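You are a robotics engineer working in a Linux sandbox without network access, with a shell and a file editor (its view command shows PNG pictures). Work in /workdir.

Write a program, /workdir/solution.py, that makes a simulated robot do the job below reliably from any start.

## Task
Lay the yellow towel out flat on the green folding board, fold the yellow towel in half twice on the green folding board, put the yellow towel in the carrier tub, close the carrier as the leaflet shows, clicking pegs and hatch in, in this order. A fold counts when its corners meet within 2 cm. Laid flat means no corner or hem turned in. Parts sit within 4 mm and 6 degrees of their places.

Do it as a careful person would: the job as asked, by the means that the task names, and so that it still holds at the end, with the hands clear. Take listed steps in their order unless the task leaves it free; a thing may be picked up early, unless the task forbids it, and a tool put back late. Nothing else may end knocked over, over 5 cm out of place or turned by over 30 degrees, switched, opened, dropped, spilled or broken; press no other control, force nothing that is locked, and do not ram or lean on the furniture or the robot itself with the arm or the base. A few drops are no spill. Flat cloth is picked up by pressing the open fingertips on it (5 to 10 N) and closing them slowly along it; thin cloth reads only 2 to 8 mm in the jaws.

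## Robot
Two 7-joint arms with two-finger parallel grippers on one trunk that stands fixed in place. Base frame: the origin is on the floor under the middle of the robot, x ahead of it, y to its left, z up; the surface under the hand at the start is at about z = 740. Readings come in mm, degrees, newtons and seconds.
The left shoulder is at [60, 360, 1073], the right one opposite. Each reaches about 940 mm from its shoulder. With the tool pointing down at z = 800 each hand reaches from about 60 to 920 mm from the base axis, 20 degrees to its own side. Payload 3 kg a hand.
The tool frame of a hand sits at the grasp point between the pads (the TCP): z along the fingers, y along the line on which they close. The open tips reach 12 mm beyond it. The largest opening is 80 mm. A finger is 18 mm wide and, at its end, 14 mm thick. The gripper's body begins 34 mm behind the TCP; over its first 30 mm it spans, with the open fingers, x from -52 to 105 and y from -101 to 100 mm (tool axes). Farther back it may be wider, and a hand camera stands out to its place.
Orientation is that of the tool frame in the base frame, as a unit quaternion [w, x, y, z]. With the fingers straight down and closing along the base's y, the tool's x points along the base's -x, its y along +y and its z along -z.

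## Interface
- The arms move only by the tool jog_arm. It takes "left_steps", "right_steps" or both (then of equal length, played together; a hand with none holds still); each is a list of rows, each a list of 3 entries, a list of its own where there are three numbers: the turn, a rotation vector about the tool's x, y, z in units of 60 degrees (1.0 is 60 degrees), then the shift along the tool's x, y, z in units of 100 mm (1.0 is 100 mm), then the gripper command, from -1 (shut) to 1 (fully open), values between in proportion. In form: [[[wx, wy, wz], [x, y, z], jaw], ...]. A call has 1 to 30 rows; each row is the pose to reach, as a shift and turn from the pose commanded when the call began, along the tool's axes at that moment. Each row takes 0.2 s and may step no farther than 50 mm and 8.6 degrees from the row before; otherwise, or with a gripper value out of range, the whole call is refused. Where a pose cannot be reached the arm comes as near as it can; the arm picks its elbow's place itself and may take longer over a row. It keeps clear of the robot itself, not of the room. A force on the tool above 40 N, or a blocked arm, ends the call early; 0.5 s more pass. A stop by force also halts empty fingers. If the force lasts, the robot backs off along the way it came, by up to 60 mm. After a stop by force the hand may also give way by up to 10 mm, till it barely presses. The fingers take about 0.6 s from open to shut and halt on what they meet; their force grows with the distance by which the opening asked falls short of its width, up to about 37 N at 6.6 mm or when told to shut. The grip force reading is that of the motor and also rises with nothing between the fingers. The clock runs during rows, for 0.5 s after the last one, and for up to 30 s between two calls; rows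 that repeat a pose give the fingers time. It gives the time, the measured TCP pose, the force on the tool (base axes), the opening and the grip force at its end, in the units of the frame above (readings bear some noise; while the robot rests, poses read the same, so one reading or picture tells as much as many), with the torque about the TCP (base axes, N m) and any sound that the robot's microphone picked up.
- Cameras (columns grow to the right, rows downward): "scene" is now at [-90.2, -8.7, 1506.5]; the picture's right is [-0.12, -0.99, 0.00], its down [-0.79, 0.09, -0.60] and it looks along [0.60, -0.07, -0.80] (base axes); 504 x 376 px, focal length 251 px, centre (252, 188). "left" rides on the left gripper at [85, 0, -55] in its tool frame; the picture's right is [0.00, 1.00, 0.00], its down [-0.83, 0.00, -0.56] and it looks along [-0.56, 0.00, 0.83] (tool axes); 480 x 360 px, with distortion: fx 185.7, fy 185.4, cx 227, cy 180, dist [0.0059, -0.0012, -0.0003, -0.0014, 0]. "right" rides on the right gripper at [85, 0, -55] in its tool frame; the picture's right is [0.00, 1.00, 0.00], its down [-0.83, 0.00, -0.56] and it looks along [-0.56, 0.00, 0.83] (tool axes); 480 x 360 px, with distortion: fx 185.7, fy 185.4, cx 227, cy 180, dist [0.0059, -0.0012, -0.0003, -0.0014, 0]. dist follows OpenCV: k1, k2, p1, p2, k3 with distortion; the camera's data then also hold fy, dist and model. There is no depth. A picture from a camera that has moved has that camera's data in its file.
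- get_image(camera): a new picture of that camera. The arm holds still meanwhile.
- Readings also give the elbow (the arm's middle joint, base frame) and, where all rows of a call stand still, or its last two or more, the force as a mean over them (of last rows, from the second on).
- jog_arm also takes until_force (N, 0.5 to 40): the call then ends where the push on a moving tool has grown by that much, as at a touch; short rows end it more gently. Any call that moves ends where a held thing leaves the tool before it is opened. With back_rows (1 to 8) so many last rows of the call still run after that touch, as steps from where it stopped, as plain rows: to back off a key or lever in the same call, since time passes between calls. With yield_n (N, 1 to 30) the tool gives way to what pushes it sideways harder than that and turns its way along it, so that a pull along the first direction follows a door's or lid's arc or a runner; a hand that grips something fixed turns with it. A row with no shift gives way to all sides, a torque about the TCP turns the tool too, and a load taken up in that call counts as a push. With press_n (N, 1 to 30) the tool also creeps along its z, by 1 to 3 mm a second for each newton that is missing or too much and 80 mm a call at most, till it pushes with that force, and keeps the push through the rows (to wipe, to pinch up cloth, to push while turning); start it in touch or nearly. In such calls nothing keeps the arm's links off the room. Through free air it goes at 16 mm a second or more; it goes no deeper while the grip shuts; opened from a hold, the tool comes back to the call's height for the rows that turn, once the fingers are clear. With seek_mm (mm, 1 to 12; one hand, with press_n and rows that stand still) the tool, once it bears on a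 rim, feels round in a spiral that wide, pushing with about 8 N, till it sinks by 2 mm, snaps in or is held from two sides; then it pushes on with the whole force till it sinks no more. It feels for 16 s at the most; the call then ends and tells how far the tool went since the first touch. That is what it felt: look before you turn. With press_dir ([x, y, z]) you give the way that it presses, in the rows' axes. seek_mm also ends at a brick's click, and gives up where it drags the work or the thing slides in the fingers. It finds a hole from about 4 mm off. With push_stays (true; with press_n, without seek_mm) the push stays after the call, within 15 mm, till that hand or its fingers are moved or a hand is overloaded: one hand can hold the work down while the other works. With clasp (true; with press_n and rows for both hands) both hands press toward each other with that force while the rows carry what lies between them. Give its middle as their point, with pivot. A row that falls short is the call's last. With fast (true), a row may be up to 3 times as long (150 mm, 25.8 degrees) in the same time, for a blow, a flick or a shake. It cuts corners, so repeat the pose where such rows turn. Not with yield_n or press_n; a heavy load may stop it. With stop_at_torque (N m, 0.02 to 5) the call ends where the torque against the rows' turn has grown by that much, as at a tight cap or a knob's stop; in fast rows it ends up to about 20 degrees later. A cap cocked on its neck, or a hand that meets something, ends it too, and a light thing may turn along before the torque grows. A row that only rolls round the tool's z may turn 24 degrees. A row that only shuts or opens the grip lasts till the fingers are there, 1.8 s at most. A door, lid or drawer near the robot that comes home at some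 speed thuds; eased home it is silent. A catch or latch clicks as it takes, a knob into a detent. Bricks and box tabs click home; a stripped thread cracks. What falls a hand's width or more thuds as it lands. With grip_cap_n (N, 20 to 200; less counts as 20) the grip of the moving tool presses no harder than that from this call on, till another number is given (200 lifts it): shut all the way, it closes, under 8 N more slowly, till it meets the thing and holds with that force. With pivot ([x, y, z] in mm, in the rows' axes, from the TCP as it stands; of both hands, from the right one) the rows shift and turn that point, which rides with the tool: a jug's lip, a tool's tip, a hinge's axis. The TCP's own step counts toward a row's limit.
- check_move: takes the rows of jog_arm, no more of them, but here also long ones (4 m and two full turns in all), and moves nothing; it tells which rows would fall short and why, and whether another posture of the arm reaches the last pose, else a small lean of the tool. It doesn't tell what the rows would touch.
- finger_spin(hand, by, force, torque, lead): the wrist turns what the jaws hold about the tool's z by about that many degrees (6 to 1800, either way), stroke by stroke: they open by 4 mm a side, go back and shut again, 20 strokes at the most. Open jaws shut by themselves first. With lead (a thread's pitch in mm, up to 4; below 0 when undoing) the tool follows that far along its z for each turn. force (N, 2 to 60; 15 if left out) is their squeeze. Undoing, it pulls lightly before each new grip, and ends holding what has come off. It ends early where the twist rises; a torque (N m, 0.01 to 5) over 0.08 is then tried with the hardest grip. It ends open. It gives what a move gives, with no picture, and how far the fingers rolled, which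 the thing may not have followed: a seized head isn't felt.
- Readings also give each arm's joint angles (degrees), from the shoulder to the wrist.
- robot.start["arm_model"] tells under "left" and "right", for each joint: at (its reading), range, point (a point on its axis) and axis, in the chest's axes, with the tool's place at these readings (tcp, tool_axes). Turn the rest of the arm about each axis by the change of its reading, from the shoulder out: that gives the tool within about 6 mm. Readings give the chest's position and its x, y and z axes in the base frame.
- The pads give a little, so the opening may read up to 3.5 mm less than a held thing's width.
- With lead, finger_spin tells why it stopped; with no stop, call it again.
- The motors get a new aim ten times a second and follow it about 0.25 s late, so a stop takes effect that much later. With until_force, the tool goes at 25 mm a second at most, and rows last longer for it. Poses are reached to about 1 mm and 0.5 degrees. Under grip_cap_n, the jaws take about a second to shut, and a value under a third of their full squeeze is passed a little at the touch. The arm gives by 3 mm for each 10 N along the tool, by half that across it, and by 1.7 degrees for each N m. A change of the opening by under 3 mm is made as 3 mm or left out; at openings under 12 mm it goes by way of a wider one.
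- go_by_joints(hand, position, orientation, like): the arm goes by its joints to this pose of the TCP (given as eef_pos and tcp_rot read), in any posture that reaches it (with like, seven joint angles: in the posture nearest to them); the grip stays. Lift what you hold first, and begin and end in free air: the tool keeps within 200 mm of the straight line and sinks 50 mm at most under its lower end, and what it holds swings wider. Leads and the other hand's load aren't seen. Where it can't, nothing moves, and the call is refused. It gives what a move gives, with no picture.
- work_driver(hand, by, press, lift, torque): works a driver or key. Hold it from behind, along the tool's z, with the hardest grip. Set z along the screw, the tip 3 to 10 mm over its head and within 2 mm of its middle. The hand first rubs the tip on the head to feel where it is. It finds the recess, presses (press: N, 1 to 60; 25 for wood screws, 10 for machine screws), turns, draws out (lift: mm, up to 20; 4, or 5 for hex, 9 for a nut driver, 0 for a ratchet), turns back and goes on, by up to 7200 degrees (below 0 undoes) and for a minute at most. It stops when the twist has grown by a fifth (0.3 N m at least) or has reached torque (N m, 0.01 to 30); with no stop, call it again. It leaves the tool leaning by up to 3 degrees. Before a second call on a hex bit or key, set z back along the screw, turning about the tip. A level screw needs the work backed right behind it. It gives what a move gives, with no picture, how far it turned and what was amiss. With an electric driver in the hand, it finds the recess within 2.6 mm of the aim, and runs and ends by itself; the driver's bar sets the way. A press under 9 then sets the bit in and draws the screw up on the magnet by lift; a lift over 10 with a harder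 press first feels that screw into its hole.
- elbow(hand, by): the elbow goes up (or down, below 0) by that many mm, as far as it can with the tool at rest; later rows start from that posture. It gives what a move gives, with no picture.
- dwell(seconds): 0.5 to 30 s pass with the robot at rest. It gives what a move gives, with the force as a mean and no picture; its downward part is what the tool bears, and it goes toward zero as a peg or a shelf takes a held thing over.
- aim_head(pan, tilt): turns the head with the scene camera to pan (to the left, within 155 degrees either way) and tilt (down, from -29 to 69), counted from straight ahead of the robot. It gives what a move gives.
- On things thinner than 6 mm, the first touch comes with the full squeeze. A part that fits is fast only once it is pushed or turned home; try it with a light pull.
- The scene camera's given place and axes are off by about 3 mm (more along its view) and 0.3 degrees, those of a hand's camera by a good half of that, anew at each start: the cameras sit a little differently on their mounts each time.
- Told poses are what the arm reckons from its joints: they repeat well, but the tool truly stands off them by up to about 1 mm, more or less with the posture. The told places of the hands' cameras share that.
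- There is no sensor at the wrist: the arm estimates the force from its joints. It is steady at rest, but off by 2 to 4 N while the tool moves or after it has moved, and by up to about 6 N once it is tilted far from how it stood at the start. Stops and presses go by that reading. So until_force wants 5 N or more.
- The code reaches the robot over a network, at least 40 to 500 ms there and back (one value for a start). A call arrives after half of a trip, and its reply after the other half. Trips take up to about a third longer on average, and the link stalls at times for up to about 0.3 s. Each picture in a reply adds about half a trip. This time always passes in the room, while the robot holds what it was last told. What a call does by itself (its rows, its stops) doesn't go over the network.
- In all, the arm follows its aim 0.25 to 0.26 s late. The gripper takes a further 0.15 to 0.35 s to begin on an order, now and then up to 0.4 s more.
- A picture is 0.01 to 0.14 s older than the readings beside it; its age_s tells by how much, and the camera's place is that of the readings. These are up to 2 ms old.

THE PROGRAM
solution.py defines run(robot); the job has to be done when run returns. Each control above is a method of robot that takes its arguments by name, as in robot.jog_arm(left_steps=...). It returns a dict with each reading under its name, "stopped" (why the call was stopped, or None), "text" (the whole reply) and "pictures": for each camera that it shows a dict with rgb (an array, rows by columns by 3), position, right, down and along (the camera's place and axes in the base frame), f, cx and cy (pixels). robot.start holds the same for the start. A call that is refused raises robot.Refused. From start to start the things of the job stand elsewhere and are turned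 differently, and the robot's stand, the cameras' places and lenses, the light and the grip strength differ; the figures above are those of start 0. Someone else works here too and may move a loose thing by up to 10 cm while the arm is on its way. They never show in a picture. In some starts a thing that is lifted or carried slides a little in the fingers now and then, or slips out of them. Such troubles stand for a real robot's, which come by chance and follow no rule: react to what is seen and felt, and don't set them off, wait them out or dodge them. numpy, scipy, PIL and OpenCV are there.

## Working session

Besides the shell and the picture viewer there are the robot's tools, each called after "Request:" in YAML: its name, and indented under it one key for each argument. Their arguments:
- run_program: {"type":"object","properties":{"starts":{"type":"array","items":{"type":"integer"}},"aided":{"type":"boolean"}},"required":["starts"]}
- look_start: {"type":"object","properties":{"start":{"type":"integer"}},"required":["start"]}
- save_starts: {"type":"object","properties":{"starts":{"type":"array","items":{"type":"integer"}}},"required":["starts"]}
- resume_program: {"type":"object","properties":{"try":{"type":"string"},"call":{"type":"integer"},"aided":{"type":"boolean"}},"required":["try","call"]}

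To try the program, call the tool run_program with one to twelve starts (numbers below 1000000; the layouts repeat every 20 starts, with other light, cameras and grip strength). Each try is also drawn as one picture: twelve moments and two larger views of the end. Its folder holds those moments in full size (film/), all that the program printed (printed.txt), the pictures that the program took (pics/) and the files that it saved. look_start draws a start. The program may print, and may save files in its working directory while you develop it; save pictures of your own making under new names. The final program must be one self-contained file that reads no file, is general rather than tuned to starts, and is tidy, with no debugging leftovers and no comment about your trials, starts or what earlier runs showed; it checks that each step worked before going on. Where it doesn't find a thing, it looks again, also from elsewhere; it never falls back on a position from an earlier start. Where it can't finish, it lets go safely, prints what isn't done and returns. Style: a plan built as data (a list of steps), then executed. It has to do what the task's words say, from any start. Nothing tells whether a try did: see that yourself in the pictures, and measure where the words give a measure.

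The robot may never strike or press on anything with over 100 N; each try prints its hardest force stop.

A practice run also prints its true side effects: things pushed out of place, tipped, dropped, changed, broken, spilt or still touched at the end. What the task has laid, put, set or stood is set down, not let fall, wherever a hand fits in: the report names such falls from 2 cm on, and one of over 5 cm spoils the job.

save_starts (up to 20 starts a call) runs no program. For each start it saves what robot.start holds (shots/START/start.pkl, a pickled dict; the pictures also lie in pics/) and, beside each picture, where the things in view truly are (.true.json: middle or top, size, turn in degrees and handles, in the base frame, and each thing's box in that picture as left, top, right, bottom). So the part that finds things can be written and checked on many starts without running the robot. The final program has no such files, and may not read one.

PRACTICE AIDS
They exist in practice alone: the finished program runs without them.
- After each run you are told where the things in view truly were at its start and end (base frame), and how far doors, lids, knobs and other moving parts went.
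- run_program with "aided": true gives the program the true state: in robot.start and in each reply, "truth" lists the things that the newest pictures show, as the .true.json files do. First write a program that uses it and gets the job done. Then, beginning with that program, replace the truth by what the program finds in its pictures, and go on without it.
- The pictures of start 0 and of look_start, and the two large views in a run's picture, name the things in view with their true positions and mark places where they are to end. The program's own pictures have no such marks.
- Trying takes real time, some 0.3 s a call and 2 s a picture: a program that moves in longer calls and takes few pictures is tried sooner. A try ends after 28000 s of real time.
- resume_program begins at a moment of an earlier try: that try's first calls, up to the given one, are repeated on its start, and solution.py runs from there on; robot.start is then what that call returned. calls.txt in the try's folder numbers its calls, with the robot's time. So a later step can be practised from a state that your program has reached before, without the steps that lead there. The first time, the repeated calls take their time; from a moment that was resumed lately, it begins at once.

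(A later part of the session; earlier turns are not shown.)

```bash
cd /workdir/dev; cat p3_arm.py p4_robot.py
```

```text
# ---------------------------------------------------------------- arms and obstacles

class Arm:
    """Kinematics of one arm, for many postures at once."""

    def __init__(self, model, chest):
        self.zero = np.array(model['at'], float)
        self.low, self.high = np.array(model['range'], float).T
        self.low[3] = max(self.low[3], STRAIGHT_ELBOW)
        self.points = carry(chest, model['point'])
        self.axes = unit(model['axis']) @ chest[:3, :3].T
        axes = Rotation.from_matrix(np.array(model['tool_axes'], float).T).as_matrix()
        self.tool = chest @ frame(model['tcp'], axes)

    def forward(self, angles):
        """Tool poses, and a point and the axis of each joint."""
        moved = np.tile(np.eye(4), (len(angles), 1, 1))
        points, axes = [], []
        for point, axis, angle in zip(self.points, self.axes, np.radians(angles - self.zero).T):
            points.append(moved[:, :3, :3] @ point + moved[:, :3, 3])
            axes.append(moved[:, :3, :3] @ axis)
            skew = np.cross(np.eye(3), axis)
            joint = np.tile(np.eye(4), (len(angles), 1, 1))
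            joint[:, :3, :3] += (np.sin(angle)[:, None, None] * skew
                                 + (1 - np.cos(angle))[:, None, None] * (skew @ skew))
            joint[:, :3, 3] = point - joint[:, :3, :3] @ point
            moved = moved @ joint
        return moved @ self.tool, np.stack(points, 1), np.stack(axes, 1)

    def strain(self, angles):
        """How awkward postures are, and the slope of that."""
        under = np.clip(1 - (angles - self.low) / JOINT_ROOM, 0, None)
        over = np.clip(1 - (self.high - angles) / JOINT_ROOM, 0, None)
        twist = np.array([0, 0, 0.4, 0, 0.2, 0, 0]) / 90 ** 2
        cost = (2 * under ** 2 + 2 * over ** 2 + twist * angles ** 2).sum(1)
        return cost, 4 * (over - under) / JOINT_ROOM + 2 * twist * angles

    def refine(self, poses, angles, rounds=12, free_roll=False):
        """Postures near the given ones that reach the poses, and their strain."""
        low, high = self.low + 1, self.high - 1
        if free_roll:
            low[6], high[6] = -np.inf, np.inf
        for count in range(rounds):
            reached, points, axes = self.forward(angles)
            swing = poses[:, :3, :3] @ reached[:, :3, :3].transpose(0, 2, 1)
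            error = np.hstack([(poses[:, :3, 3] - reached[:, :3, 3]) / 200, rotation_vectors(swing)])
            levers = np.cross(axes, reached[:, None, :3, 3] - points) / 200
            jacobian = np.concatenate([levers, axes], 2).transpose(0, 2, 1)
            ease = np.zeros_like(angles)
            if not free_roll and count < rounds - 3:
                ease = np.clip(-2.0 * self.strain(angles)[1], -0.15, 0.15)
            rest = error[..., None] - jacobian @ ease[..., None]
            gram = jacobian @ jacobian.transpose(0, 2, 1) + 0.004 * np.eye(6)
            step = ease + (jacobian.transpose(0, 2, 1) @ np.linalg.solve(gram, rest))[..., 0]
            step /= np.maximum(1, np.abs(step).max(1, keepdims=True) / 0.6)
            angles = np.clip(angles + np.degrees(step), low, high)
        return angles, np.where(np.linalg.norm(error, axis=1) < 0.004, self.strain(angles)[0], np.inf)

    def solve(self, poses):
        """The easiest posture for each pose, and its strain (infinite out of reach)."""
        poses = np.asarray(poses)
        out = poses[:, :3, 3] - self.points[0]
        facing = np.degrees(np.arctan2(out[:, 1], out[:, 0])) * np.sign(self.axes[0, 2])
        seeds = np.concatenate([np.array(seed, float) + np.outer(facing, np.eye(7)[0]) for seed in POSTURES])
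        targets = np.concatenate([poses] * len(POSTURES))
        angles, _ = self.refine(targets, seeds, 8, free_roll=True)
        middle = (self.low[6] + self.high[6]) / 2
        angles[:, 6] = middle + wrap(angles[:, 6] - middle)
        angles, strain = self.refine(targets, angles, 20)
        best = strain.reshape(len(POSTURES), -1).argmin(0) * len(poses) + np.arange(len(poses))
        return angles[best], strain[best]

    def links(self, angles):
        """Tool poses, and balls (x, y, z, radius) that hold the forearm and the wrist."""
        poses, points, _ = self.forward(angles)
        shares = np.linspace(0, 1, 6)[None, :, None]
        centres = points[:, 3, None] * (1 - shares) + points[:, 4, None] * shares
        return poses, np.concatenate([centres, np.full((len(angles), 6, 1), 68.0)], 2)


def hand_balls(opening, margin=0.0):
    """The hand as balls (x, y, z, radius) in the tool frame; the fingertips get no margin."""
    half = opening / 2
    tips = [lattice([-8, 8], side * (half + np.array([1, 13])), [0, 11], [1]) for side in (-1, 1)]
    parts = [lattice([-11, 11], side * (half + np.array([out - 10, out])), [z], [1])
             for side in (-1, 1) for out, z in ((21, -12), (29, -24))]
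    parts += [lattice([-14, 14], np.linspace(-92, 92, 15), [-40], [6]),
              lattice([-14, 14], np.linspace(-96, 96, 9), [-56], [8]),
              lattice([-22, 22], np.linspace(-90, 90, 7), [-80, -100], [11]),
              lattice([-49, -31], [-12, 12], [-48, -63, -78], [4]),
              lattice([0], [0], [-125, -160, -200], [50]),
              lattice([0], [0], [-240], [55])]
    parts += [lattice([x], [-11, 11], [z], [3]) for x, z in ((93, -50), (76, -62), (108, -68), (92, -80), (52, -82))]
    return np.vstack([np.vstack(tips), np.vstack(parts) + [0, 0, 0, margin]])


def box(pose, low, high):
    """An obstacle from two corners in a thing's frame: the way into its axes, and its half sizes."""
    low, high = np.array(low, float), np.array(high, float)
    return np.linalg.inv(pose @ frame((low + high) / 2)), (high - low) / 2


def clearance(balls, boxes):
    """Least distance from each set of balls to the boxes."""
    least = np.full(len(balls), np.inf)
    centres = balls[..., :3].reshape(-1, 3).T
    for inward, half in boxes:
        beyond = np.abs(inward[:3, :3] @ centres + inward[:3, 3:]) - half[:, None]
        distance = np.sqrt((np.maximum(beyond, 0) ** 2).sum(0)) + np.minimum(beyond.max(0), 0)
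        least = np.minimum(least, (distance.reshape(balls.shape[:2]) - balls[..., 3]).min(1))
    return least


def posed(balls, poses):
    """Balls of the tool frame in the base frame, for each tool pose."""
    poses = np.asarray(poses)
    centres = balls[:, :3] @ poses[:, :3, :3].transpose(0, 2, 1) + poses[:, None, :3, 3]
    return np.concatenate([centres, np.broadcast_to(balls[:, 3:], centres.shape[:2] + (1,))], 2)


# ---------------------------------------------------------------- moving

class Hands:
    """The two arms, moved in absolute poses and kept clear of the known things."""

    def __init__(self, robot):
        self.robot = robot
        self.reading = robot.start
        chest = frame(self.reading['chest position'], np.array(self.reading['chest axes'], float).T)
        self.arms = {hand: Arm(self.reading['arm_model'][hand], chest) for hand in HANDS}
        self.grip = {hand: OPEN for hand in HANDS}
        self.load = {hand: np.empty((0, 4)) for hand in HANDS}
        self.things = {}

    def pose(self, hand):
        w, x, y, z = self.reading[hand + '_tcp_rot']
        return frame(self.reading[hand + '_eef_pos'], Rotation.from_quat([x, y, z, w]).as_matrix())

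    def angles(self, hand):
        return np.array(self.reading[hand + '_joint angles'], float)

    def opening(self, hand):
        return self.reading[hand + '_opening']

    def force(self, hand):
        return np.array(self.reading[hand + '_contact_force'], float)

    def free(self):
        return [hand for hand in HANDS if not len(self.load[hand])]

    def obstacles(self, without=()):
        boxes = [box(frame([0, 0, TABLE]), (230, -1500, -100), (1500, 1500, 0))]
        for name, pose in self.things.items():
            if name not in without:
                boxes += [box(pose, *corners) for corners in SHAPES[kind_of(name)]]
        return boxes

    def room(self, hand, angles, opening, without=(), load=None, margin=0.0):
        """Least distance of arm, hand and load from the obstacles, for each posture."""
        poses, links = self.arms[hand].links(angles)
        balls = np.vstack([hand_balls(opening, margin), self.load[hand] if load is None else load])
        return clearance(np.concatenate([posed(balls, poses), links], 1), self.obstacles(without))

    def rate(self, hand, courses, opening, without=()):
        """How awkward and how tight each course of poses is for the empty hand, and the posture to begin it in."""
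        courses = np.asarray(courses)
        first, costs = self.arms[hand].solve(courses[:, 0])
        angles, room = first, np.inf
        for poses in courses.transpose(1, 0, 2, 3):
            angles, strain = self.arms[hand].refine(poses, angles)
            costs = np.maximum(costs, strain)
            room = np.minimum(room, self.room(hand, angles, opening, without, np.empty((0, 4)), 16))
        return costs + np.where(room < -14.5, np.inf, np.clip(-room, 0, None) ** 2 / 100), first

    def choose(self, hands, courses, opening, prices=0.0):
        """The best of some courses: the hand, the course's number and the posture to begin it in."""
        rated = {hand: self.rate(hand, courses, opening) for hand in hands}
        cost, hand, number = min((cost, hand, number) for hand in hands
                                 for number, cost in enumerate(rated[hand][0] + prices))
        log('CHOOSE', hand, number, cost)
        if not np.isfinite(cost):
            raise Trouble(f'there is no room to work at {courses[0][0][:3, 3].round()}')
        return hand, number, rated[hand][1][number]

    def follow(self, paths, **options):
        """Play rows of (pose, opening) for one or both hands; tells why it stopped, if it did."""
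        count = len(next(iter(paths.values())))
        origins = {hand: self.pose(hand) for hand in paths}
        for first in range(0, count, 30):
            steps = {}
            for hand, path in paths.items():
                rows = path[first:first + 30]
                local = np.linalg.inv(origins[hand]) @ np.array([pose for pose, _ in rows])
                turns = np.degrees(Rotation.from_matrix(local[:, :3, :3]).as_rotvec()) / 60
                steps[hand + '_steps'] = [[spin.tolist(), (pose[:3, 3] / 100).tolist(), 2 * float(opening) / OPEN - 1]
                                          for spin, pose, (_, opening) in zip(turns, local, rows)]
                origins[hand], self.grip[hand] = rows[-1]
            self.reading = self.robot.jog_arm(**steps, **options)
            if self.reading['stopped']:
                return self.reading['stopped']
        return None

    def through(self, ways, step=40.0, opening=None, hold=0, **options):
        """Go along straight lines through lists of poses, the hands keeping pace."""
        here = {hand: self.pose(hand) for hand in ways}
        paths = {hand: [] for hand in ways}
        for goals in zip(*ways.values()):
            legs = list(zip(ways, goals))
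            count = int(max(max(np.linalg.norm(goal[:3, 3] - here[hand][:3, 3]) / step,
                                angle_between(here[hand], goal) / 8) for hand, goal in legs)) + 1
            for hand, goal in legs:
                grip = self.grip[hand] if opening is None else opening
                paths[hand] += [(blend(here[hand], goal, (row + 1) / count), grip) for row in range(count)]
                here[hand] = goal
        return self.follow({hand: path + path[-1:] * hold for hand, path in paths.items()}, **options)

    def move(self, hand, *poses, **options):
        """Go through the poses; being stopped on the way is trouble."""
        stopped = self.through({hand: poses}, **options)
        if stopped:
            raise Trouble(f'the {hand} hand was {stopped}')

    def jaws(self, hands, *openings, **options):
        return self.follow({hand: [(self.pose(hand), opening) for opening in openings] for hand in hands}, **options)

    def swing(self, hand, pose, angles):
        """Go by the joints to a pose in a given posture."""
        x, y, z, w = Rotation.from_matrix(pose[:3, :3]).as_quat()
        self.reading = self.robot.go_by_joints(hand=hand, position=pose[:3, 3].tolist(),
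                                               orientation=[w, x, y, z], like=angles.tolist())
        if self.reading['stopped']:
            raise Trouble(f"the {hand} hand was {self.reading['stopped']}")

    def route(self, hand, goal, angles):
        """Where to leave and where to arrive so that the swing between them is clear, or None."""
        arm, options = self.arms[hand], []
        ends = []
        for pose, posture in ((self.pose(hand), self.angles(hand)), (goal, angles)):
            lifts = np.arange(0, max(1100 - pose[2, 3], 1), 35.0)
            poses = np.array([shifted(pose, lift * Z) for lift in lifts])
            postures, strain = arm.refine(poses, np.tile(posture, (len(lifts), 1)), 6)
            postures[0], strain[0] = posture, 0
            room = self.room(hand, postures, self.grip[hand])
            fine = np.logical_and.accumulate(np.isfinite(strain) & (room >= min(room[0], 5) - 2))
            price = lifts + 4 * np.clip(CRUISE - poses[:, 2, 3], 0, None)
            ends.append(list(zip(price[fine], poses[fine], postures[fine])))
        for (up, leave, first), (down, arrive, last) in itertools.product(*ends):
            options.append((up + down, leave, first, arrive, last))
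        for _, leave, first, arrive, last in sorted(options, key=lambda option: option[0]):
            path = np.linspace(first, last, 24)
            room = self.room(hand, path, self.grip[hand])
            need = np.minimum(30, np.minimum(room[0] + 6 * np.arange(24), room[-1] + 6 * np.arange(24)[::-1]) - 2)
            if (room >= np.maximum(need, 4)).all():
                return leave, arrive, last
        return None

    def rest_pose(self, hand):
        return frame([400, 620 * SIDE[hand], 1080], tool(0))

    def park(self, hand):
        if np.linalg.norm(self.pose(hand)[:3, 3] - self.rest_pose(hand)[:3, 3]) > 20:
            self.travel(hand, self.rest_pose(hand), alone=False)

    def travel(self, hand, goal, angles=None, opening=None, alone=True, detour=True):
        """Go through free air to a pose: up, across by the joints, and down."""
        if alone:
            self.park(OTHER[hand])
        if opening is not None and abs(opening - self.grip[hand]) > 1:
            self.jaws([hand], opening)
        if angles is None:
            (angles,), (strain,) = self.arms[hand].solve([goal])
            if not np.isfinite(strain):
                raise Trouble(f'the {hand} hand cannot reach {goal[:3, 3].round()}')
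        route = self.route(hand, goal, angles)
        if route:
            leave, arrive, last = route
            if leave[2, 3] > self.pose(hand)[2, 3] + 1:
                self.move(hand, leave)
            try:
                self.swing(hand, arrive, last)
                if arrive[2, 3] > goal[2, 3] + 1:
                    self.move(hand, goal, step=30)
                return
            except self.robot.Refused:
                pass
        if not detour:
            raise Trouble(f'the {hand} hand finds no way to {goal[:3, 3].round()}')
        self.travel(hand, frame([520, 300 * SIDE[hand], 1060], tool(0)), alone=False, detour=False)
        self.travel(hand, goal, angles, alone=False, detour=False)

    def viewpoint(self, target, distance, hands=HANDS, slant=0.0, without=(), yaws=range(-180, 180, 30)):
        """The hand, pose and posture that best show the target from that far, near that slant."""
        choices = lattice(yaws, (0, 17, CAMERA_LEAN, 50))
        poses, eyes = [], []
        for facing, lean in choices:
            rotation = tool(facing, lean - CAMERA_LEAN)
            eyes.append(target - distance * tool(facing, lean)[:, 2])
            poses.append(frame(eyes[-1] - rotation @ CAMERA_AT, rotation))
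        sight = target + np.linspace(0.25, 1, 12)[None, :, None] * (np.array(eyes) - target)[:, None]
        hidden = clearance(np.dstack([sight, np.full(sight.shape[:2], 15.0)]), self.obstacles(without)[1:]) < 0
        price = np.abs(choices[:, 0]) / 150 + np.abs(choices[:, 1] - slant) / 30 + 5 * hidden
        best = []
        for hand in hands:
            angles, strain = self.arms[hand].solve(poses)
            cost = price + strain + np.where(self.room(hand, angles, OPEN) < 20, np.inf, 0)
            cost += span(self.pose(hand)[:3, 3], target) / 1500
            best.append((cost.min(), hand, poses[cost.argmin()], angles[cost.argmin()]))
        cost, hand, pose, angles = min(best, key=lambda choice: choice[0])
        if not np.isfinite(cost):
            raise Trouble(f'no hand can look at {np.round(target)}')
        return hand, pose, angles
```

```bash
cd /workdir/dev; cat p5_find.py p7_parts.py
```

```text
# ---------------------------------------------------------------- finding the rigid things

def upright(pose, z, yaw=None):
    return level(pose[0, 3], pose[1, 3], z, heading(pose[:, 0]) if yaw is None else yaw)


def best_fit(fits, least):
    """The pose that fits best, if it fits well enough."""
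    pose, score = max(fits, key=lambda fit: fit[1], default=(None, 0))
    LASTSCORE[0] = score
    return pose if score >= least else None
LASTSCORE=[0]


def fit_closely(picture, layer, edges, guess, reaches, wall=0.0):
    """Fit on the guess's level; a hand camera then gets to set the height too, as its own is a little off."""
    pose, agree = fit_edges(picture, layer, edges, guess, reaches, wall=wall)
    if picture.hand is not None and agree > 0.2:
        closer, better = fit_edges(picture, layer, edges, pose, reaches[-1:] * 2, (0, 1, 2, 5), wall)
        if abs(closer[2, 3] - pose[2, 3]) < 10:
            return closer, better
    return pose, agree


def find_board(picture, known=()):
    green = picture.colour('green').clip(0, 0.8)
    mask = cv2.dilate(((green > 0.5) | (picture.colour('yellow') > 0.6)).astype(np.uint8), np.ones((3, 3))) > 0
    guesses = [*known, *(upright(patch, TABLE, wrap(heading(patch[:, 0]) + 90, 180))
                         for patch in picture.patches(mask, BOARD_TOP, (380, 600), (270, 450)))]
    edges = rectangle(150, 205, 16, 10, corner=10)
    return best_fit([fit_closely(picture, green, edges, guess, (40, 14, 6), 16) for guess in guesses], 0.5)


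def find_tub(picture, known=()):
    patches = picture.patches(picture.colour('blue') > 0.5, TABLE + 40, (200, 450), (160, 330))
    guesses = [*known, *(upright(patch, TABLE) for patch in patches)]
    edges = rectangle(128, 98, 62, 6, corner=8)
    edges = edges[np.abs(edges[:, 1]) > 24]
    return best_fit([fit_closely(picture, picture.mix(-1, 0, 1), edges, guess, (40, 14, 5), 62)
                     for guess in guesses], 0.5)


def find_cover(picture, known=()):
    """From the blue handle, then the two round holes, then the slots."""
    holes = np.vstack([circle(85, 13.25, PLATE, 18, -1), circle(-80, 24, PLATE, 30, -1)])
    slots = np.vstack([rectangle(28, 2, PLATE, 14, (x, side * y), outward=-1)
                       for x in (-75, 0, 75) for side in (-1, 1) for y in (48, 60, 72)])
    handle = rectangle(7, 35, 110, 4, corner=2)
    guesses, fits = list(known), []
    for z in {TABLE, *(pose[2, 3] for pose in known)}:
        for patch in picture.patches(picture.colour('blue') > 0.5, z + 100, (55, 130), (8, 70)):
            guess = upright(patch, z, heading(patch[:, 0]) + 90)
            guesses.append(fit_edges(picture, picture.mix(-1, 0, 1), handle, guess, (10, 5), wall=9)[0])
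    for guess in guesses:
        for end in (guess, guess @ level(0, 0, 0, 180)):
            pose, agree = fit_edges(picture, picture.light, holes, end, (14, 6))
            if picture.hand is not None and agree > 0.3:
                pose, agree = fit_closely(picture, picture.light, np.vstack([holes, slots]), pose, (3.5, 2.5))
            fits.append((pose, agree))
    return best_fit(fits, 0.6)


def find_leaflet(picture, known=()):
    """The sheet's frame, from the tub drawn for its first step and then from its outline."""
    width, height = SHEET
    edges = rectangle(height / 2, width / 2, 0, 12, middle=(height / 2, 0), corner=10)
    drawn = np.array([height / 2 + 45, 145, 0])
    lean = turn(Y, SHEET_LEAN - 90)
    patches = picture.patches(picture.colour('blue') > 0.6, TABLE + (lean @ drawn)[2], (55, 130), (40, 100))
    guesses = [*known, *(frame(patch[:3, 3] - lean @ drawn, lean) for patch in patches)]
    return best_fit([fit_edges(picture, picture.light, edges, guess, (25, 12, 8)) for guess in guesses], 0.5)


def find_block(picture, kind, known=()):
    _, (half_x, half_y, top) = SHAPES[kind][0]
    wood = picture.colour('wood')
    wood = np.where(wood < 1.9, wood, 0).clip(0, 0.8)
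    if kind == 'bottle-block':
        wood = np.maximum(wood, picture.colour('lime').clip(0, 0.8))
    solid = cv2.morphologyEx((wood > 0.5).astype(np.uint8), cv2.MORPH_OPEN, np.ones((3, 3))) > 0
    patches = picture.patches(solid, TABLE + top / 2, (2 * half_x - 15, 2 * half_x + 22), (2 * half_y - 10, 105))
    edges = rectangle(half_x, half_y, top, 6, corner=3)
    return best_fit([fit_edges(picture, wood, edges, guess, (12, 6), wall=top)
                     for guess in [*known, *(upright(patch, TABLE) for patch in patches)]], 0.6)


def part_masks(picture, kind):
    """Where a small part of that kind surely is, and from 0 to 1 how much of each pixel shows one."""
    if kind == 'peg':
        red = picture.colour('red') * (picture.chroma @ [1, 0.85] > 0)
        return (red > 0.42) & (picture.mix(1, -1, 0) > 32), np.clip((red - 0.1) / 0.75, 0, 1)
    green = np.clip((picture.colour('lime') - 0.2) / 0.55, 0, 1)
    if kind == 'hatch':
        return green > 0.6, green
    tint = cv2.GaussianBlur(picture.chroma, (0, 0), 0.6)
    pale = tint[..., 1] - tint[..., 0]
    pale -= np.median(pale[np.abs(pale) < 0.1])
    pale *= (pale < 0.55) & (tint[..., 1] > -0.04)
    both = np.maximum(np.clip((pale - 0.04) / 0.08, 0, 1), green).astype(np.float32)
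    return pale > 0.1, cv2.morphologyEx(both, cv2.MORPH_CLOSE, np.ones((3, 3)))


def lying(x, y, z, yaw):
    """A turned body with its tip toward yaw and its x up."""
    return frame([x, y, z], turn(Z, yaw) @ turn(Y, -90))


def fit_part(picture, mask, kind, guess, turns=(0,)):
    """Fit a lying or standing part on the level of the guess; a lying bottle must show its green cap."""
    x, y, z = guess[:3, 3]
    if abs(guess[2, 2]) > 0.7:
        profile = PROFILES[kind][-2:] if kind == 'bottle' else PROFILES[kind]
        return fit_shape(picture, mask, profile, lambda at: frame([*at, z], guess[:3, :3]), [(x, y)], (4, 4))
    guesses = [(x, y, heading(-guess[:, 2]) + by) for by in turns]
    profile = PROFILES[kind][2:] if kind == 'bottle' else PROFILES[kind]
    pose, overlap = fit_shape(picture, mask, profile, lambda at: lying(at[0], at[1], z, at[2]), guesses, (4, 4, 15))
    if kind == 'bottle':
        cap = picture.sample(picture.colour('lime'), carry(pose, [lattice([0, 6, 12], [-6, 0, 6], [-35, -38, -41])]))
        overlap -= 0.2 * np.clip(1 - np.nansum(cap) / cap.size / 0.4, 0, 1)
    return pose, overlap


def stances(kind, floor):
    """The ways in which a part can rest on a thing, as poses above its top."""
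    if kind == 'hatch':
        return [frame([0, 0, 19.5])]
    if floor == kind + '-block':
        return [frame([0, 0, 8.5 if kind == 'peg' else 42])]
    return [lying(0, 0, RADII[kind], 0)] + [frame([0, 0, 8.5], turn(X, 180))] * (kind == 'peg')


class Eyes:
    """The cameras, and the places of the things as they show them."""

    def __init__(self, robot, hands):
        self.robot, self.hands, self.things = robot, hands, hands.things
        self.white = {}
        self.mounts = {hand: [] for hand in HANDS}

    def take(self, camera):
        raw = self.robot.get_image(camera=camera)['pictures'][camera]
        held = (self.hands.pose(camera), self.hands.opening(camera)) if camera in HANDS else ()
        picture = Picture(raw, self.white.get(camera), *held)
        self.white[camera] = picture.white
        if held:
            mount = picture.place_by_pads() if picture.opening > OPEN - 1 else None
            if mount is not None:
                self.mounts[camera].append(mount)
            picture.mask_hand()
            if self.mounts[camera]:
                picture.position += picture.hand[:3, :3] @ (np.median(self.mounts[camera], 0) - CAMERA_AT)
        return picture

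    def overviews(self, head):
        """Pictures of the whole table: from the head, then from the hands at more and more places."""
        if head:
            for hand in HANDS:
                self.hands.park(hand)
            yield self.take('scene')
        for x, y, yaw in ((480, 230, 0), (620, 400, -30), (620, 60, 0), (420, 450, 0)):
            for hand in self.hands.free():
                rotation = tool(yaw * SIDE[hand], 20 - CAMERA_LEAN)
                self.hands.travel(hand, frame([x, y * SIDE[hand], 1120] - rotation @ CAMERA_AT, rotation), opening=OPEN)
                yield self.take(hand)

    def tops(self):
        """The heights of the level tops on which something may rest."""
        return {'table': TABLE, **{name: pose[2, 3] + SHAPES[name][0][1][2] for name, pose in self.things.items()
                                   if name in ('board', 'cover', 'peg-block', 'bottle-block')}}

    def floor(self, point):
        """The name of the highest top at a place."""
        over = [(z, name) for name, z in self.tops().items() if name == 'table'
                or (np.abs(carry(np.linalg.inv(self.things[name]), point)[:2]) < SHAPES[name][0][1][:2]).all()]
        return max(over)[1]

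    def in_sight(self, picture, point, without):
        sight = point + np.outer(np.arange(15, 300, 8), unit(picture.position - point))
        return clearance(np.hstack([sight, np.zeros((len(sight), 1))])[None], self.hands.obstacles(without))[0] > -4

    def find_part(self, picture, name, known):
        kind = kind_of(name)
        core, mask = part_masks(picture, kind)
        fits = [fit_part(picture, mask, kind, pose) for pose in known]
        sizes = {'peg': ((9, 55), (6, 42)), 'hatch': ((45, 90), (35, 75)), 'bottle': ((32, 135), (25, 70))}[kind]
        for floor, z in self.tops().items():
            for stance in stances(kind, floor):
                for patch in picture.patches(core, z + stance[2, 3], *sizes):
                    if self.floor(patch[:3, 3]) == floor and self.in_sight(picture, patch[:3, 3], [name]):
                        for end in (0, 180)[:1 + (abs(stance[2, 2]) < 0.7)]:
                            guess = patch @ frame([0, 0, 0], turn(Z, end) @ stance[:3, :3])
                            fits.append(fit_part(picture, mask, kind, guess, range(-75, 90, 25)))
        others = [pose for other, pose in self.things.items() if other != name and kind_of(other) == kind]
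        fits = [(pose, overlap - 0.1 * (pose[2, 2] < -0.7) - 0.1 * any(span(pose[:3, 3], old[:3, 3]) > 40 for old in known))
                for pose, overlap in fits if all(span(pose[:3, 3], other[:3, 3]) > 18 for other in others)]
        return best_fit(fits, 0.45 if picture.hand is None else 0.55)

    def find(self, picture, name):
        """Note a thing's place if the picture shows it."""
        known = [self.things[name]] if name in self.things else []
        seen = picture.seen
        if name != 'leaflet' and 'leaflet' in self.things:
            picture.seen = seen & ~picture.cover_up(carry(self.things['leaflet'], lattice([22, 300], [-205, 205], [0])), 0)
        if kind_of(name) in PROFILES:
            pose = self.find_part(picture, name, known)
        elif name == 'cover':
            pose = find_cover(picture, known)
        elif name.endswith('block'):
            pose = find_block(picture, name, known)
        else:
            pose = {'board': find_board, 'tub': find_tub, 'leaflet': find_leaflet}[name](picture, known)
        picture.seen = seen
        if pose is not None and name in ('board', 'tub', 'cover'):
            rests = [TABLE] if name != 'cover' else [TABLE, BOARD_TOP, TABLE + SEAT]
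            rest = min(rests, key=lambda z: abs(z - pose[2, 3]))
            pose = upright(pose, rest) if abs(rest - pose[2, 3]) < 4 or name != 'cover' else pose
        if pose is not None:
            self.things[name] = pose
        return pose is not None

    def survey(self, needed, wanted=(), head=True):
        """Look over the table till all that is needed has been seen."""
        missing = set(needed)
        for count, picture in enumerate(self.overviews(head)):
            for name in (*wanted, *needed):
                if (name in missing or name in wanted) and self.find(picture, name):
                    missing.discard(name)
            if not missing and (count >= 2 or not wanted):
                return
        raise Trouble(f"not to be seen: {', '.join(sorted(missing))}")

    def look(self, name, hands=None):
        """Look at a thing from close by, searching for it first if it is not where it was."""
        distance, height = {'board': (330, 16), 'tub': (230, 62), 'cover': (230, PLATE)}.get(name, (180, 0))
        for attempt in range(4):
            if name in self.things:
                before = self.things[name][:3, 3]
                hand, pose, angles = self.hands.viewpoint(before + height * Z, distance, hands or self.hands.free(),
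                                                          slant=0 if height else 17, without=[name])
                self.hands.travel(hand, pose, angles, opening=OPEN)
                if self.find(self.take(hand), name):
                    if span(self.things[name][:3, 3], before) < 45:
                        return self.things[name]
                    continue
            self.survey([name], head=attempt == 0)
        raise Trouble(f'the {name} cannot be made out')


# ---------------------------------------------------------------- handling the rigid parts

Grip = collections.namedtuple('Grip', 'pose width opening fits price')
Reach = collections.namedtuple('Reach', 'cost pose angles')
Move = collections.namedtuple('Move', 'cost hand grip take put goal')
NOWHERE = Reach(np.inf, None, None)

# Each part's place: the thing it goes into, its pose there, and how deep it sinks in.
HOMES = {
    'cover': ('tub', frame([0, 0, SEAT]), 9.0),
    'peg near': ('cover', frame([-146, 0, 17]), 18.0),
    'peg far': ('cover', frame([146, 0, 17]), 18.0),
    'hatch': ('cover', frame([-80, 0, PLATE + 11]), 8.5),
    'bottle': ('cover', frame([85, 0, PLATE + 32]), 11.0),
}


def grips(kind):
    """The ways to hold a part, as the tool in the part's frame; those for tight spots have a price."""
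    if kind == 'cover':
        return [Grip(frame([0, 0, 102], tool(yaw, lean)), 14, 40, True, 0)
                for yaw in (-90, 90) for lean in (0, -15, 15, -30, 30)]
    leans = {'peg': (12, 20, 60, 75, 90, 105, 120, 135), 'hatch': (0, 15, 30),
             'bottle': (0, 20, 40, 55, 65, 75, 90, 105, 120)}[kind]
    width, ways = 2 * RADII[kind], []
    for lean in sorted({sign * lean for lean in leans for sign in (-1, 1)}):
        cosine, sine = abs(np.cos(np.radians(lean))), abs(np.sin(np.radians(lean)))
        end_on = abs(lean) <= 30
        along = 15 if kind == 'bottle' else (TIP * cosine + 9 * sine - 6.5) * end_on
        rise = max(TIP * sine + 9 * cosine + 1.5 - RADII[kind], 0) * (kind != 'hatch')
        shifts = (0, -15, -34) if kind == 'bottle' and abs(lean) > 50 else (0,)
        for shift, more in itertools.product(shifts, (0,) if end_on else (0, 3, 6.5)):
            if rise + more < 7:
                pose = frame([-np.sign(lean) * (rise + more), 0, along + shift], tool(0, lean))
                ways += [Grip(pose, width, width + slack, kind != 'peg' or end_on, more / 6 - shift / 100 + price)
                         for slack, price in ((20, 0), (9, 0.5))]
    for side in (-90, 90):
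        if kind == 'bottle':
            ways.append(Grip(frame([17, 0, -5.5], turn(X, side) @ tool(0, -90)), 75, OPEN, False, 3))
        if kind == 'peg':
            for skew, middle, width, price in ((0, -9, 35, 0.3), (20, -8, 35, 1), (-20, -8, 35, 1), (70, 0, 23, 1), (-70, 0, 23, 1)):
                ways += [Grip(frame([rise, 0, middle], turn(X, side + skew) @ tool(0, -90)), width, width + slack, False,
                              price + more) for rise in (3.5, 6) for slack, more in ((18, 0), (9, 0.5))]
    return ways


def outline_balls(kind):
    """A thing as points all over its boxes."""
    return np.vstack([lattice(*(np.linspace(a, b, int((b - a) / 40) + 2) for a, b in zip(low, high)), [0])
                      for low, high in SHAPES[kind]])


def hover(pose):
    """Where the hand waits and looks before it takes something."""
    return shifted(backed(pose, 42), 28 * Z)


class Parts:
    """Taking, re-gripping and fitting the cover, the pegs, the hatch and the bottle."""

    def __init__(self, hands, eyes):
        self.hands, self.eyes, self.things = hands, eyes, hands.things
        self.held = None

    def home(self, name):
        base, pose, _ = HOMES[name]
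        return self.things[base] @ pose

    def rests(self, name):
        """Free places where a part can be set down to be gripped anew."""
        kind, board, cover = kind_of(name), self.things['board'], self.things['cover']
        if kind == 'cover':
            places = [board @ level(0, y, 16, yaw) for y in (40, -20) for yaw in range(0, 360, 45)]
        elif kind == 'hatch':
            places = [board @ frame([x, y, 16 + 19.5]) for x, y in ((0, 40), (0, -60))]
        else:
            places = [board @ lying(0, 20, 16 + RADII[kind], yaw) for yaw in range(0, 360, 30)]
        if kind == 'peg':
            places += [cover @ lying(x, side * 79, PLATE + 10, -90 * side) for x in (-37.5, 37.5, 100) for side in (-1, 1)]
        room = clearance(posed(outline_balls(kind), places), self.hands.obstacles([name, 'board', 'cover'])[1:])
        return [place for place, free in zip(places, room) if free > 15]

    def reaches(self, name, places, ways):
        """The best way to each grip at each place, by hand, place and grip."""
        hands, best = self.hands, collections.defaultdict(lambda: NOWHERE)
        groups = collections.defaultdict(list)
        spins = np.array([level(0, 0, 0, spin) for spin in ([0] if name == 'cover' else range(0, 360, 9))])
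        for (where, place), (how, grip) in itertools.product(enumerate(places), enumerate(ways)):
            poses = place @ spins[::1 if abs(place[2, 2]) < 0.7 else 2] @ grip.pose
            usable = (np.abs(poses[:, 2, 1]) < (0.32 if where == 0 else 0.17)) & (poses[:, 2, 2] < 0.02)
            groups[grip.opening] += [(where, how, pose) for pose in poses[usable]]
        for opening, group in filter(lambda item: item[1], groups.items()):
            free = clearance(posed(hand_balls(opening, 2), [pose for _, _, pose in group]), hands.obstacles([name]))
            group = [entry for entry, room in zip(group, free) if room > 0.5]
            for hand in HANDS if group else ():
                courses = np.array([[hover(pose), pose] for _, _, pose in group])
                costs, angles = hands.rate(hand, courses, opening, [name])
                costs += 0.3 * (1 + courses[:, 1, 2, 2]) + 2 * np.abs(courses[:, 1, 2, 1])
                for (where, how, pose), cost, posture in zip(group, costs, angles):
                    if cost < best[hand, where, how].cost:
                        best[hand, where, how] = Reach(cost, pose, posture)
        return best

    def plan(self, name):
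        """The next move of a part: straight home if one grip serves both ends, else to a rest on the way."""
        ways = grips(kind_of(name))
        takes = self.reaches(name, [self.things[name]], ways)
        costs = [min(takes[hand, 0, how].cost for hand in HANDS) + grip.price for how, grip in enumerate(ways)]
        ways = [grip for how, grip in enumerate(ways) if not grip.price or how in np.argsort(costs)[:8]]
        places = [self.things[name], self.home(name), *self.rests(name)]
        best = self.reaches(name, places, ways)

        def move(start, end):
            moves = [Move(best[hand, start, how].cost + best[hand, end, how].cost + grip.price, hand, grip,
                          best[hand, start, how], best[hand, end, how], None if end == 1 else places[end])
                     for hand in HANDS for how, grip in enumerate(ways) if grip.fits or end != 1]
            return min(moves, key=lambda option: option.cost)

        direct = move(0, 1)
        chains = [(direct.cost, direct)]
        chains += [(move(0, rest).cost + move(rest, 1).cost + 1.5, move(0, rest)) for rest in range(2, len(places))]
        cost, first = min(chains, key=lambda chain: chain[0])
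        log('PLAN', name, 'direct', direct.cost, 'best', cost, first.hand, 'relay' if first.goal is not None else 'home', first.goal[:3, 3] if first.goal is not None else '', *([] if not np.isfinite(cost) else ['take z', first.take.pose[:3, 2] * 10, first.take.cost, 'put z', first.put.pose[:3, 2] * 10, first.put.cost, 'w', first.grip.width, first.grip.opening, first.grip.pose[:3, 3]]))
        if not np.isfinite(cost):
            raise Trouble(f'there is no way to take the {name} to its place')
        return first

    def check_hold(self):
        name, hand, grip = self.held
        if not grip.width - 5 < self.hands.opening(hand) < grip.width + 3:
            raise Trouble(f'the {name} is not in the jaws as it should be')

    def take(self, name, move):
        hands, hand, before = self.hands, move.hand, self.things[name]
        hands.travel(hand, hover(move.take.pose), move.take.angles, OPEN)
        if not self.eyes.find(self.eyes.take(hand), name):
            raise Trouble(f'the {name} is no longer where it was')
        goal = self.things[name] @ np.linalg.inv(before) @ move.take.pose
        log('CORR', name, goal[:3, 3] - move.take.pose[:3, 3], angle_between(goal, move.take.pose), LASTSCORE[0] * 100)
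        if span(goal[:3, 3], move.take.pose[:3, 3]) > 14 or angle_between(goal, move.take.pose) > 14:
            raise Trouble(f'the {name} has moved')
        hands.move(hand, hover(goal), hold=2, opening=move.grip.opening)
        hands.move(hand, blend(hover(goal), goal, 0.6), step=15)
        hands.move(hand, goal, step=5, until_force=10)
        hands.jaws([hand], 0)
        self.held = name, hand, move.grip
        self.check_hold()
        balls = outline_balls(kind_of(name))
        hands.load[hand] = posed(balls, [np.linalg.inv(move.grip.pose)])[0]
        del self.things[name]
        hands.move(hand, shifted(goal, 12 * Z), shifted(goal, 45 * Z), step=8)
        self.check_hold()

    def carry_to(self, reach, height):
        """Bring what is held to that height above a tool pose."""
        hand, above = self.held[1], shifted(reach.pose, height * Z)
        self.hands.travel(hand, above, self.hands.arms[hand].refine(above[None], reach.angles[None])[0][0])
        self.check_hold()

    def let_go(self):
        name, hand, grip = self.held
        hands, pose = self.hands, self.hands.pose(hand)
        hands.jaws([hand], grip.width + 4, grip.opening)
        self.held, hands.load[hand] = None, np.empty((0, 4))
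        hands.move(hand, blend(pose, hover(pose), 0.4), hover(pose), step=12)

    def set_down(self, reach, place):
        name, hand, _ = self.held
        self.carry_to(reach, 40)
        self.hands.move(hand, shifted(reach.pose, 12 * Z), step=15)
        self.hands.through({hand: [shifted(reach.pose, -0.5 * Z)]}, step=2.5, until_force=7)
        self.things[name] = place
        self.let_go()

    def lack(self, hand, goal):
        """How far the hand still is above a pose."""
        return self.hands.pose(hand)[2, 3] - goal[2, 3]

    def push(self, hand, force, rows=8, **options):
        down = (-Z @ self.hands.pose(hand)[:3, :3]).tolist()
        self.hands.jaws([hand], *[0] * rows, press_n=force, press_dir=down, **options)

    def sink(self, reach):
        """Lower what is held into its place, feeling for the way if it lands on the rim."""
        name, hand, _ = self.held
        depth = HOMES[name][2]
        lead = 17 * (name == 'bottle')
        self.carry_to(reach, depth + lead + 22)
        self.eyes.take(hand)
        self.hands.move(hand, shifted(reach.pose, (depth + lead + 8) * Z), step=10)
        self.hands.through({hand: [shifted(reach.pose, -1 * Z)]}, step=2, until_force=7)
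        log('LACK', self.lack(hand, reach.pose))
        if self.lack(hand, reach.pose) > depth - 3.5:
            self.push(hand, 12, 2, seek_mm=7)
            log('LACK seek', self.lack(hand, reach.pose))
        if self.lack(hand, reach.pose) > depth - 3.5:
            raise Trouble(f'the {name} does not go in')
        if name.startswith(('peg', 'hatch')):
            self.push(hand, 30, 12)
            log('LACK push', self.lack(hand, reach.pose))
        self.eyes.take(hand)
        self.things[name] = self.home(name)
        self.let_go()

    def fit(self, name):
        for _ in range(4):
            self.eyes.look(name)
            move = self.plan(name)
            if move.goal is None and name == 'cover':
                self.eyes.look('tub', [move.hand])
                move = self.plan(name)
            self.take(name, move)
            if move.goal is None:
                return self.sink(move.put)
            self.set_down(move.put, move.goal)
        raise Trouble(f'the {name} never came to lie so that it could be fitted')
```

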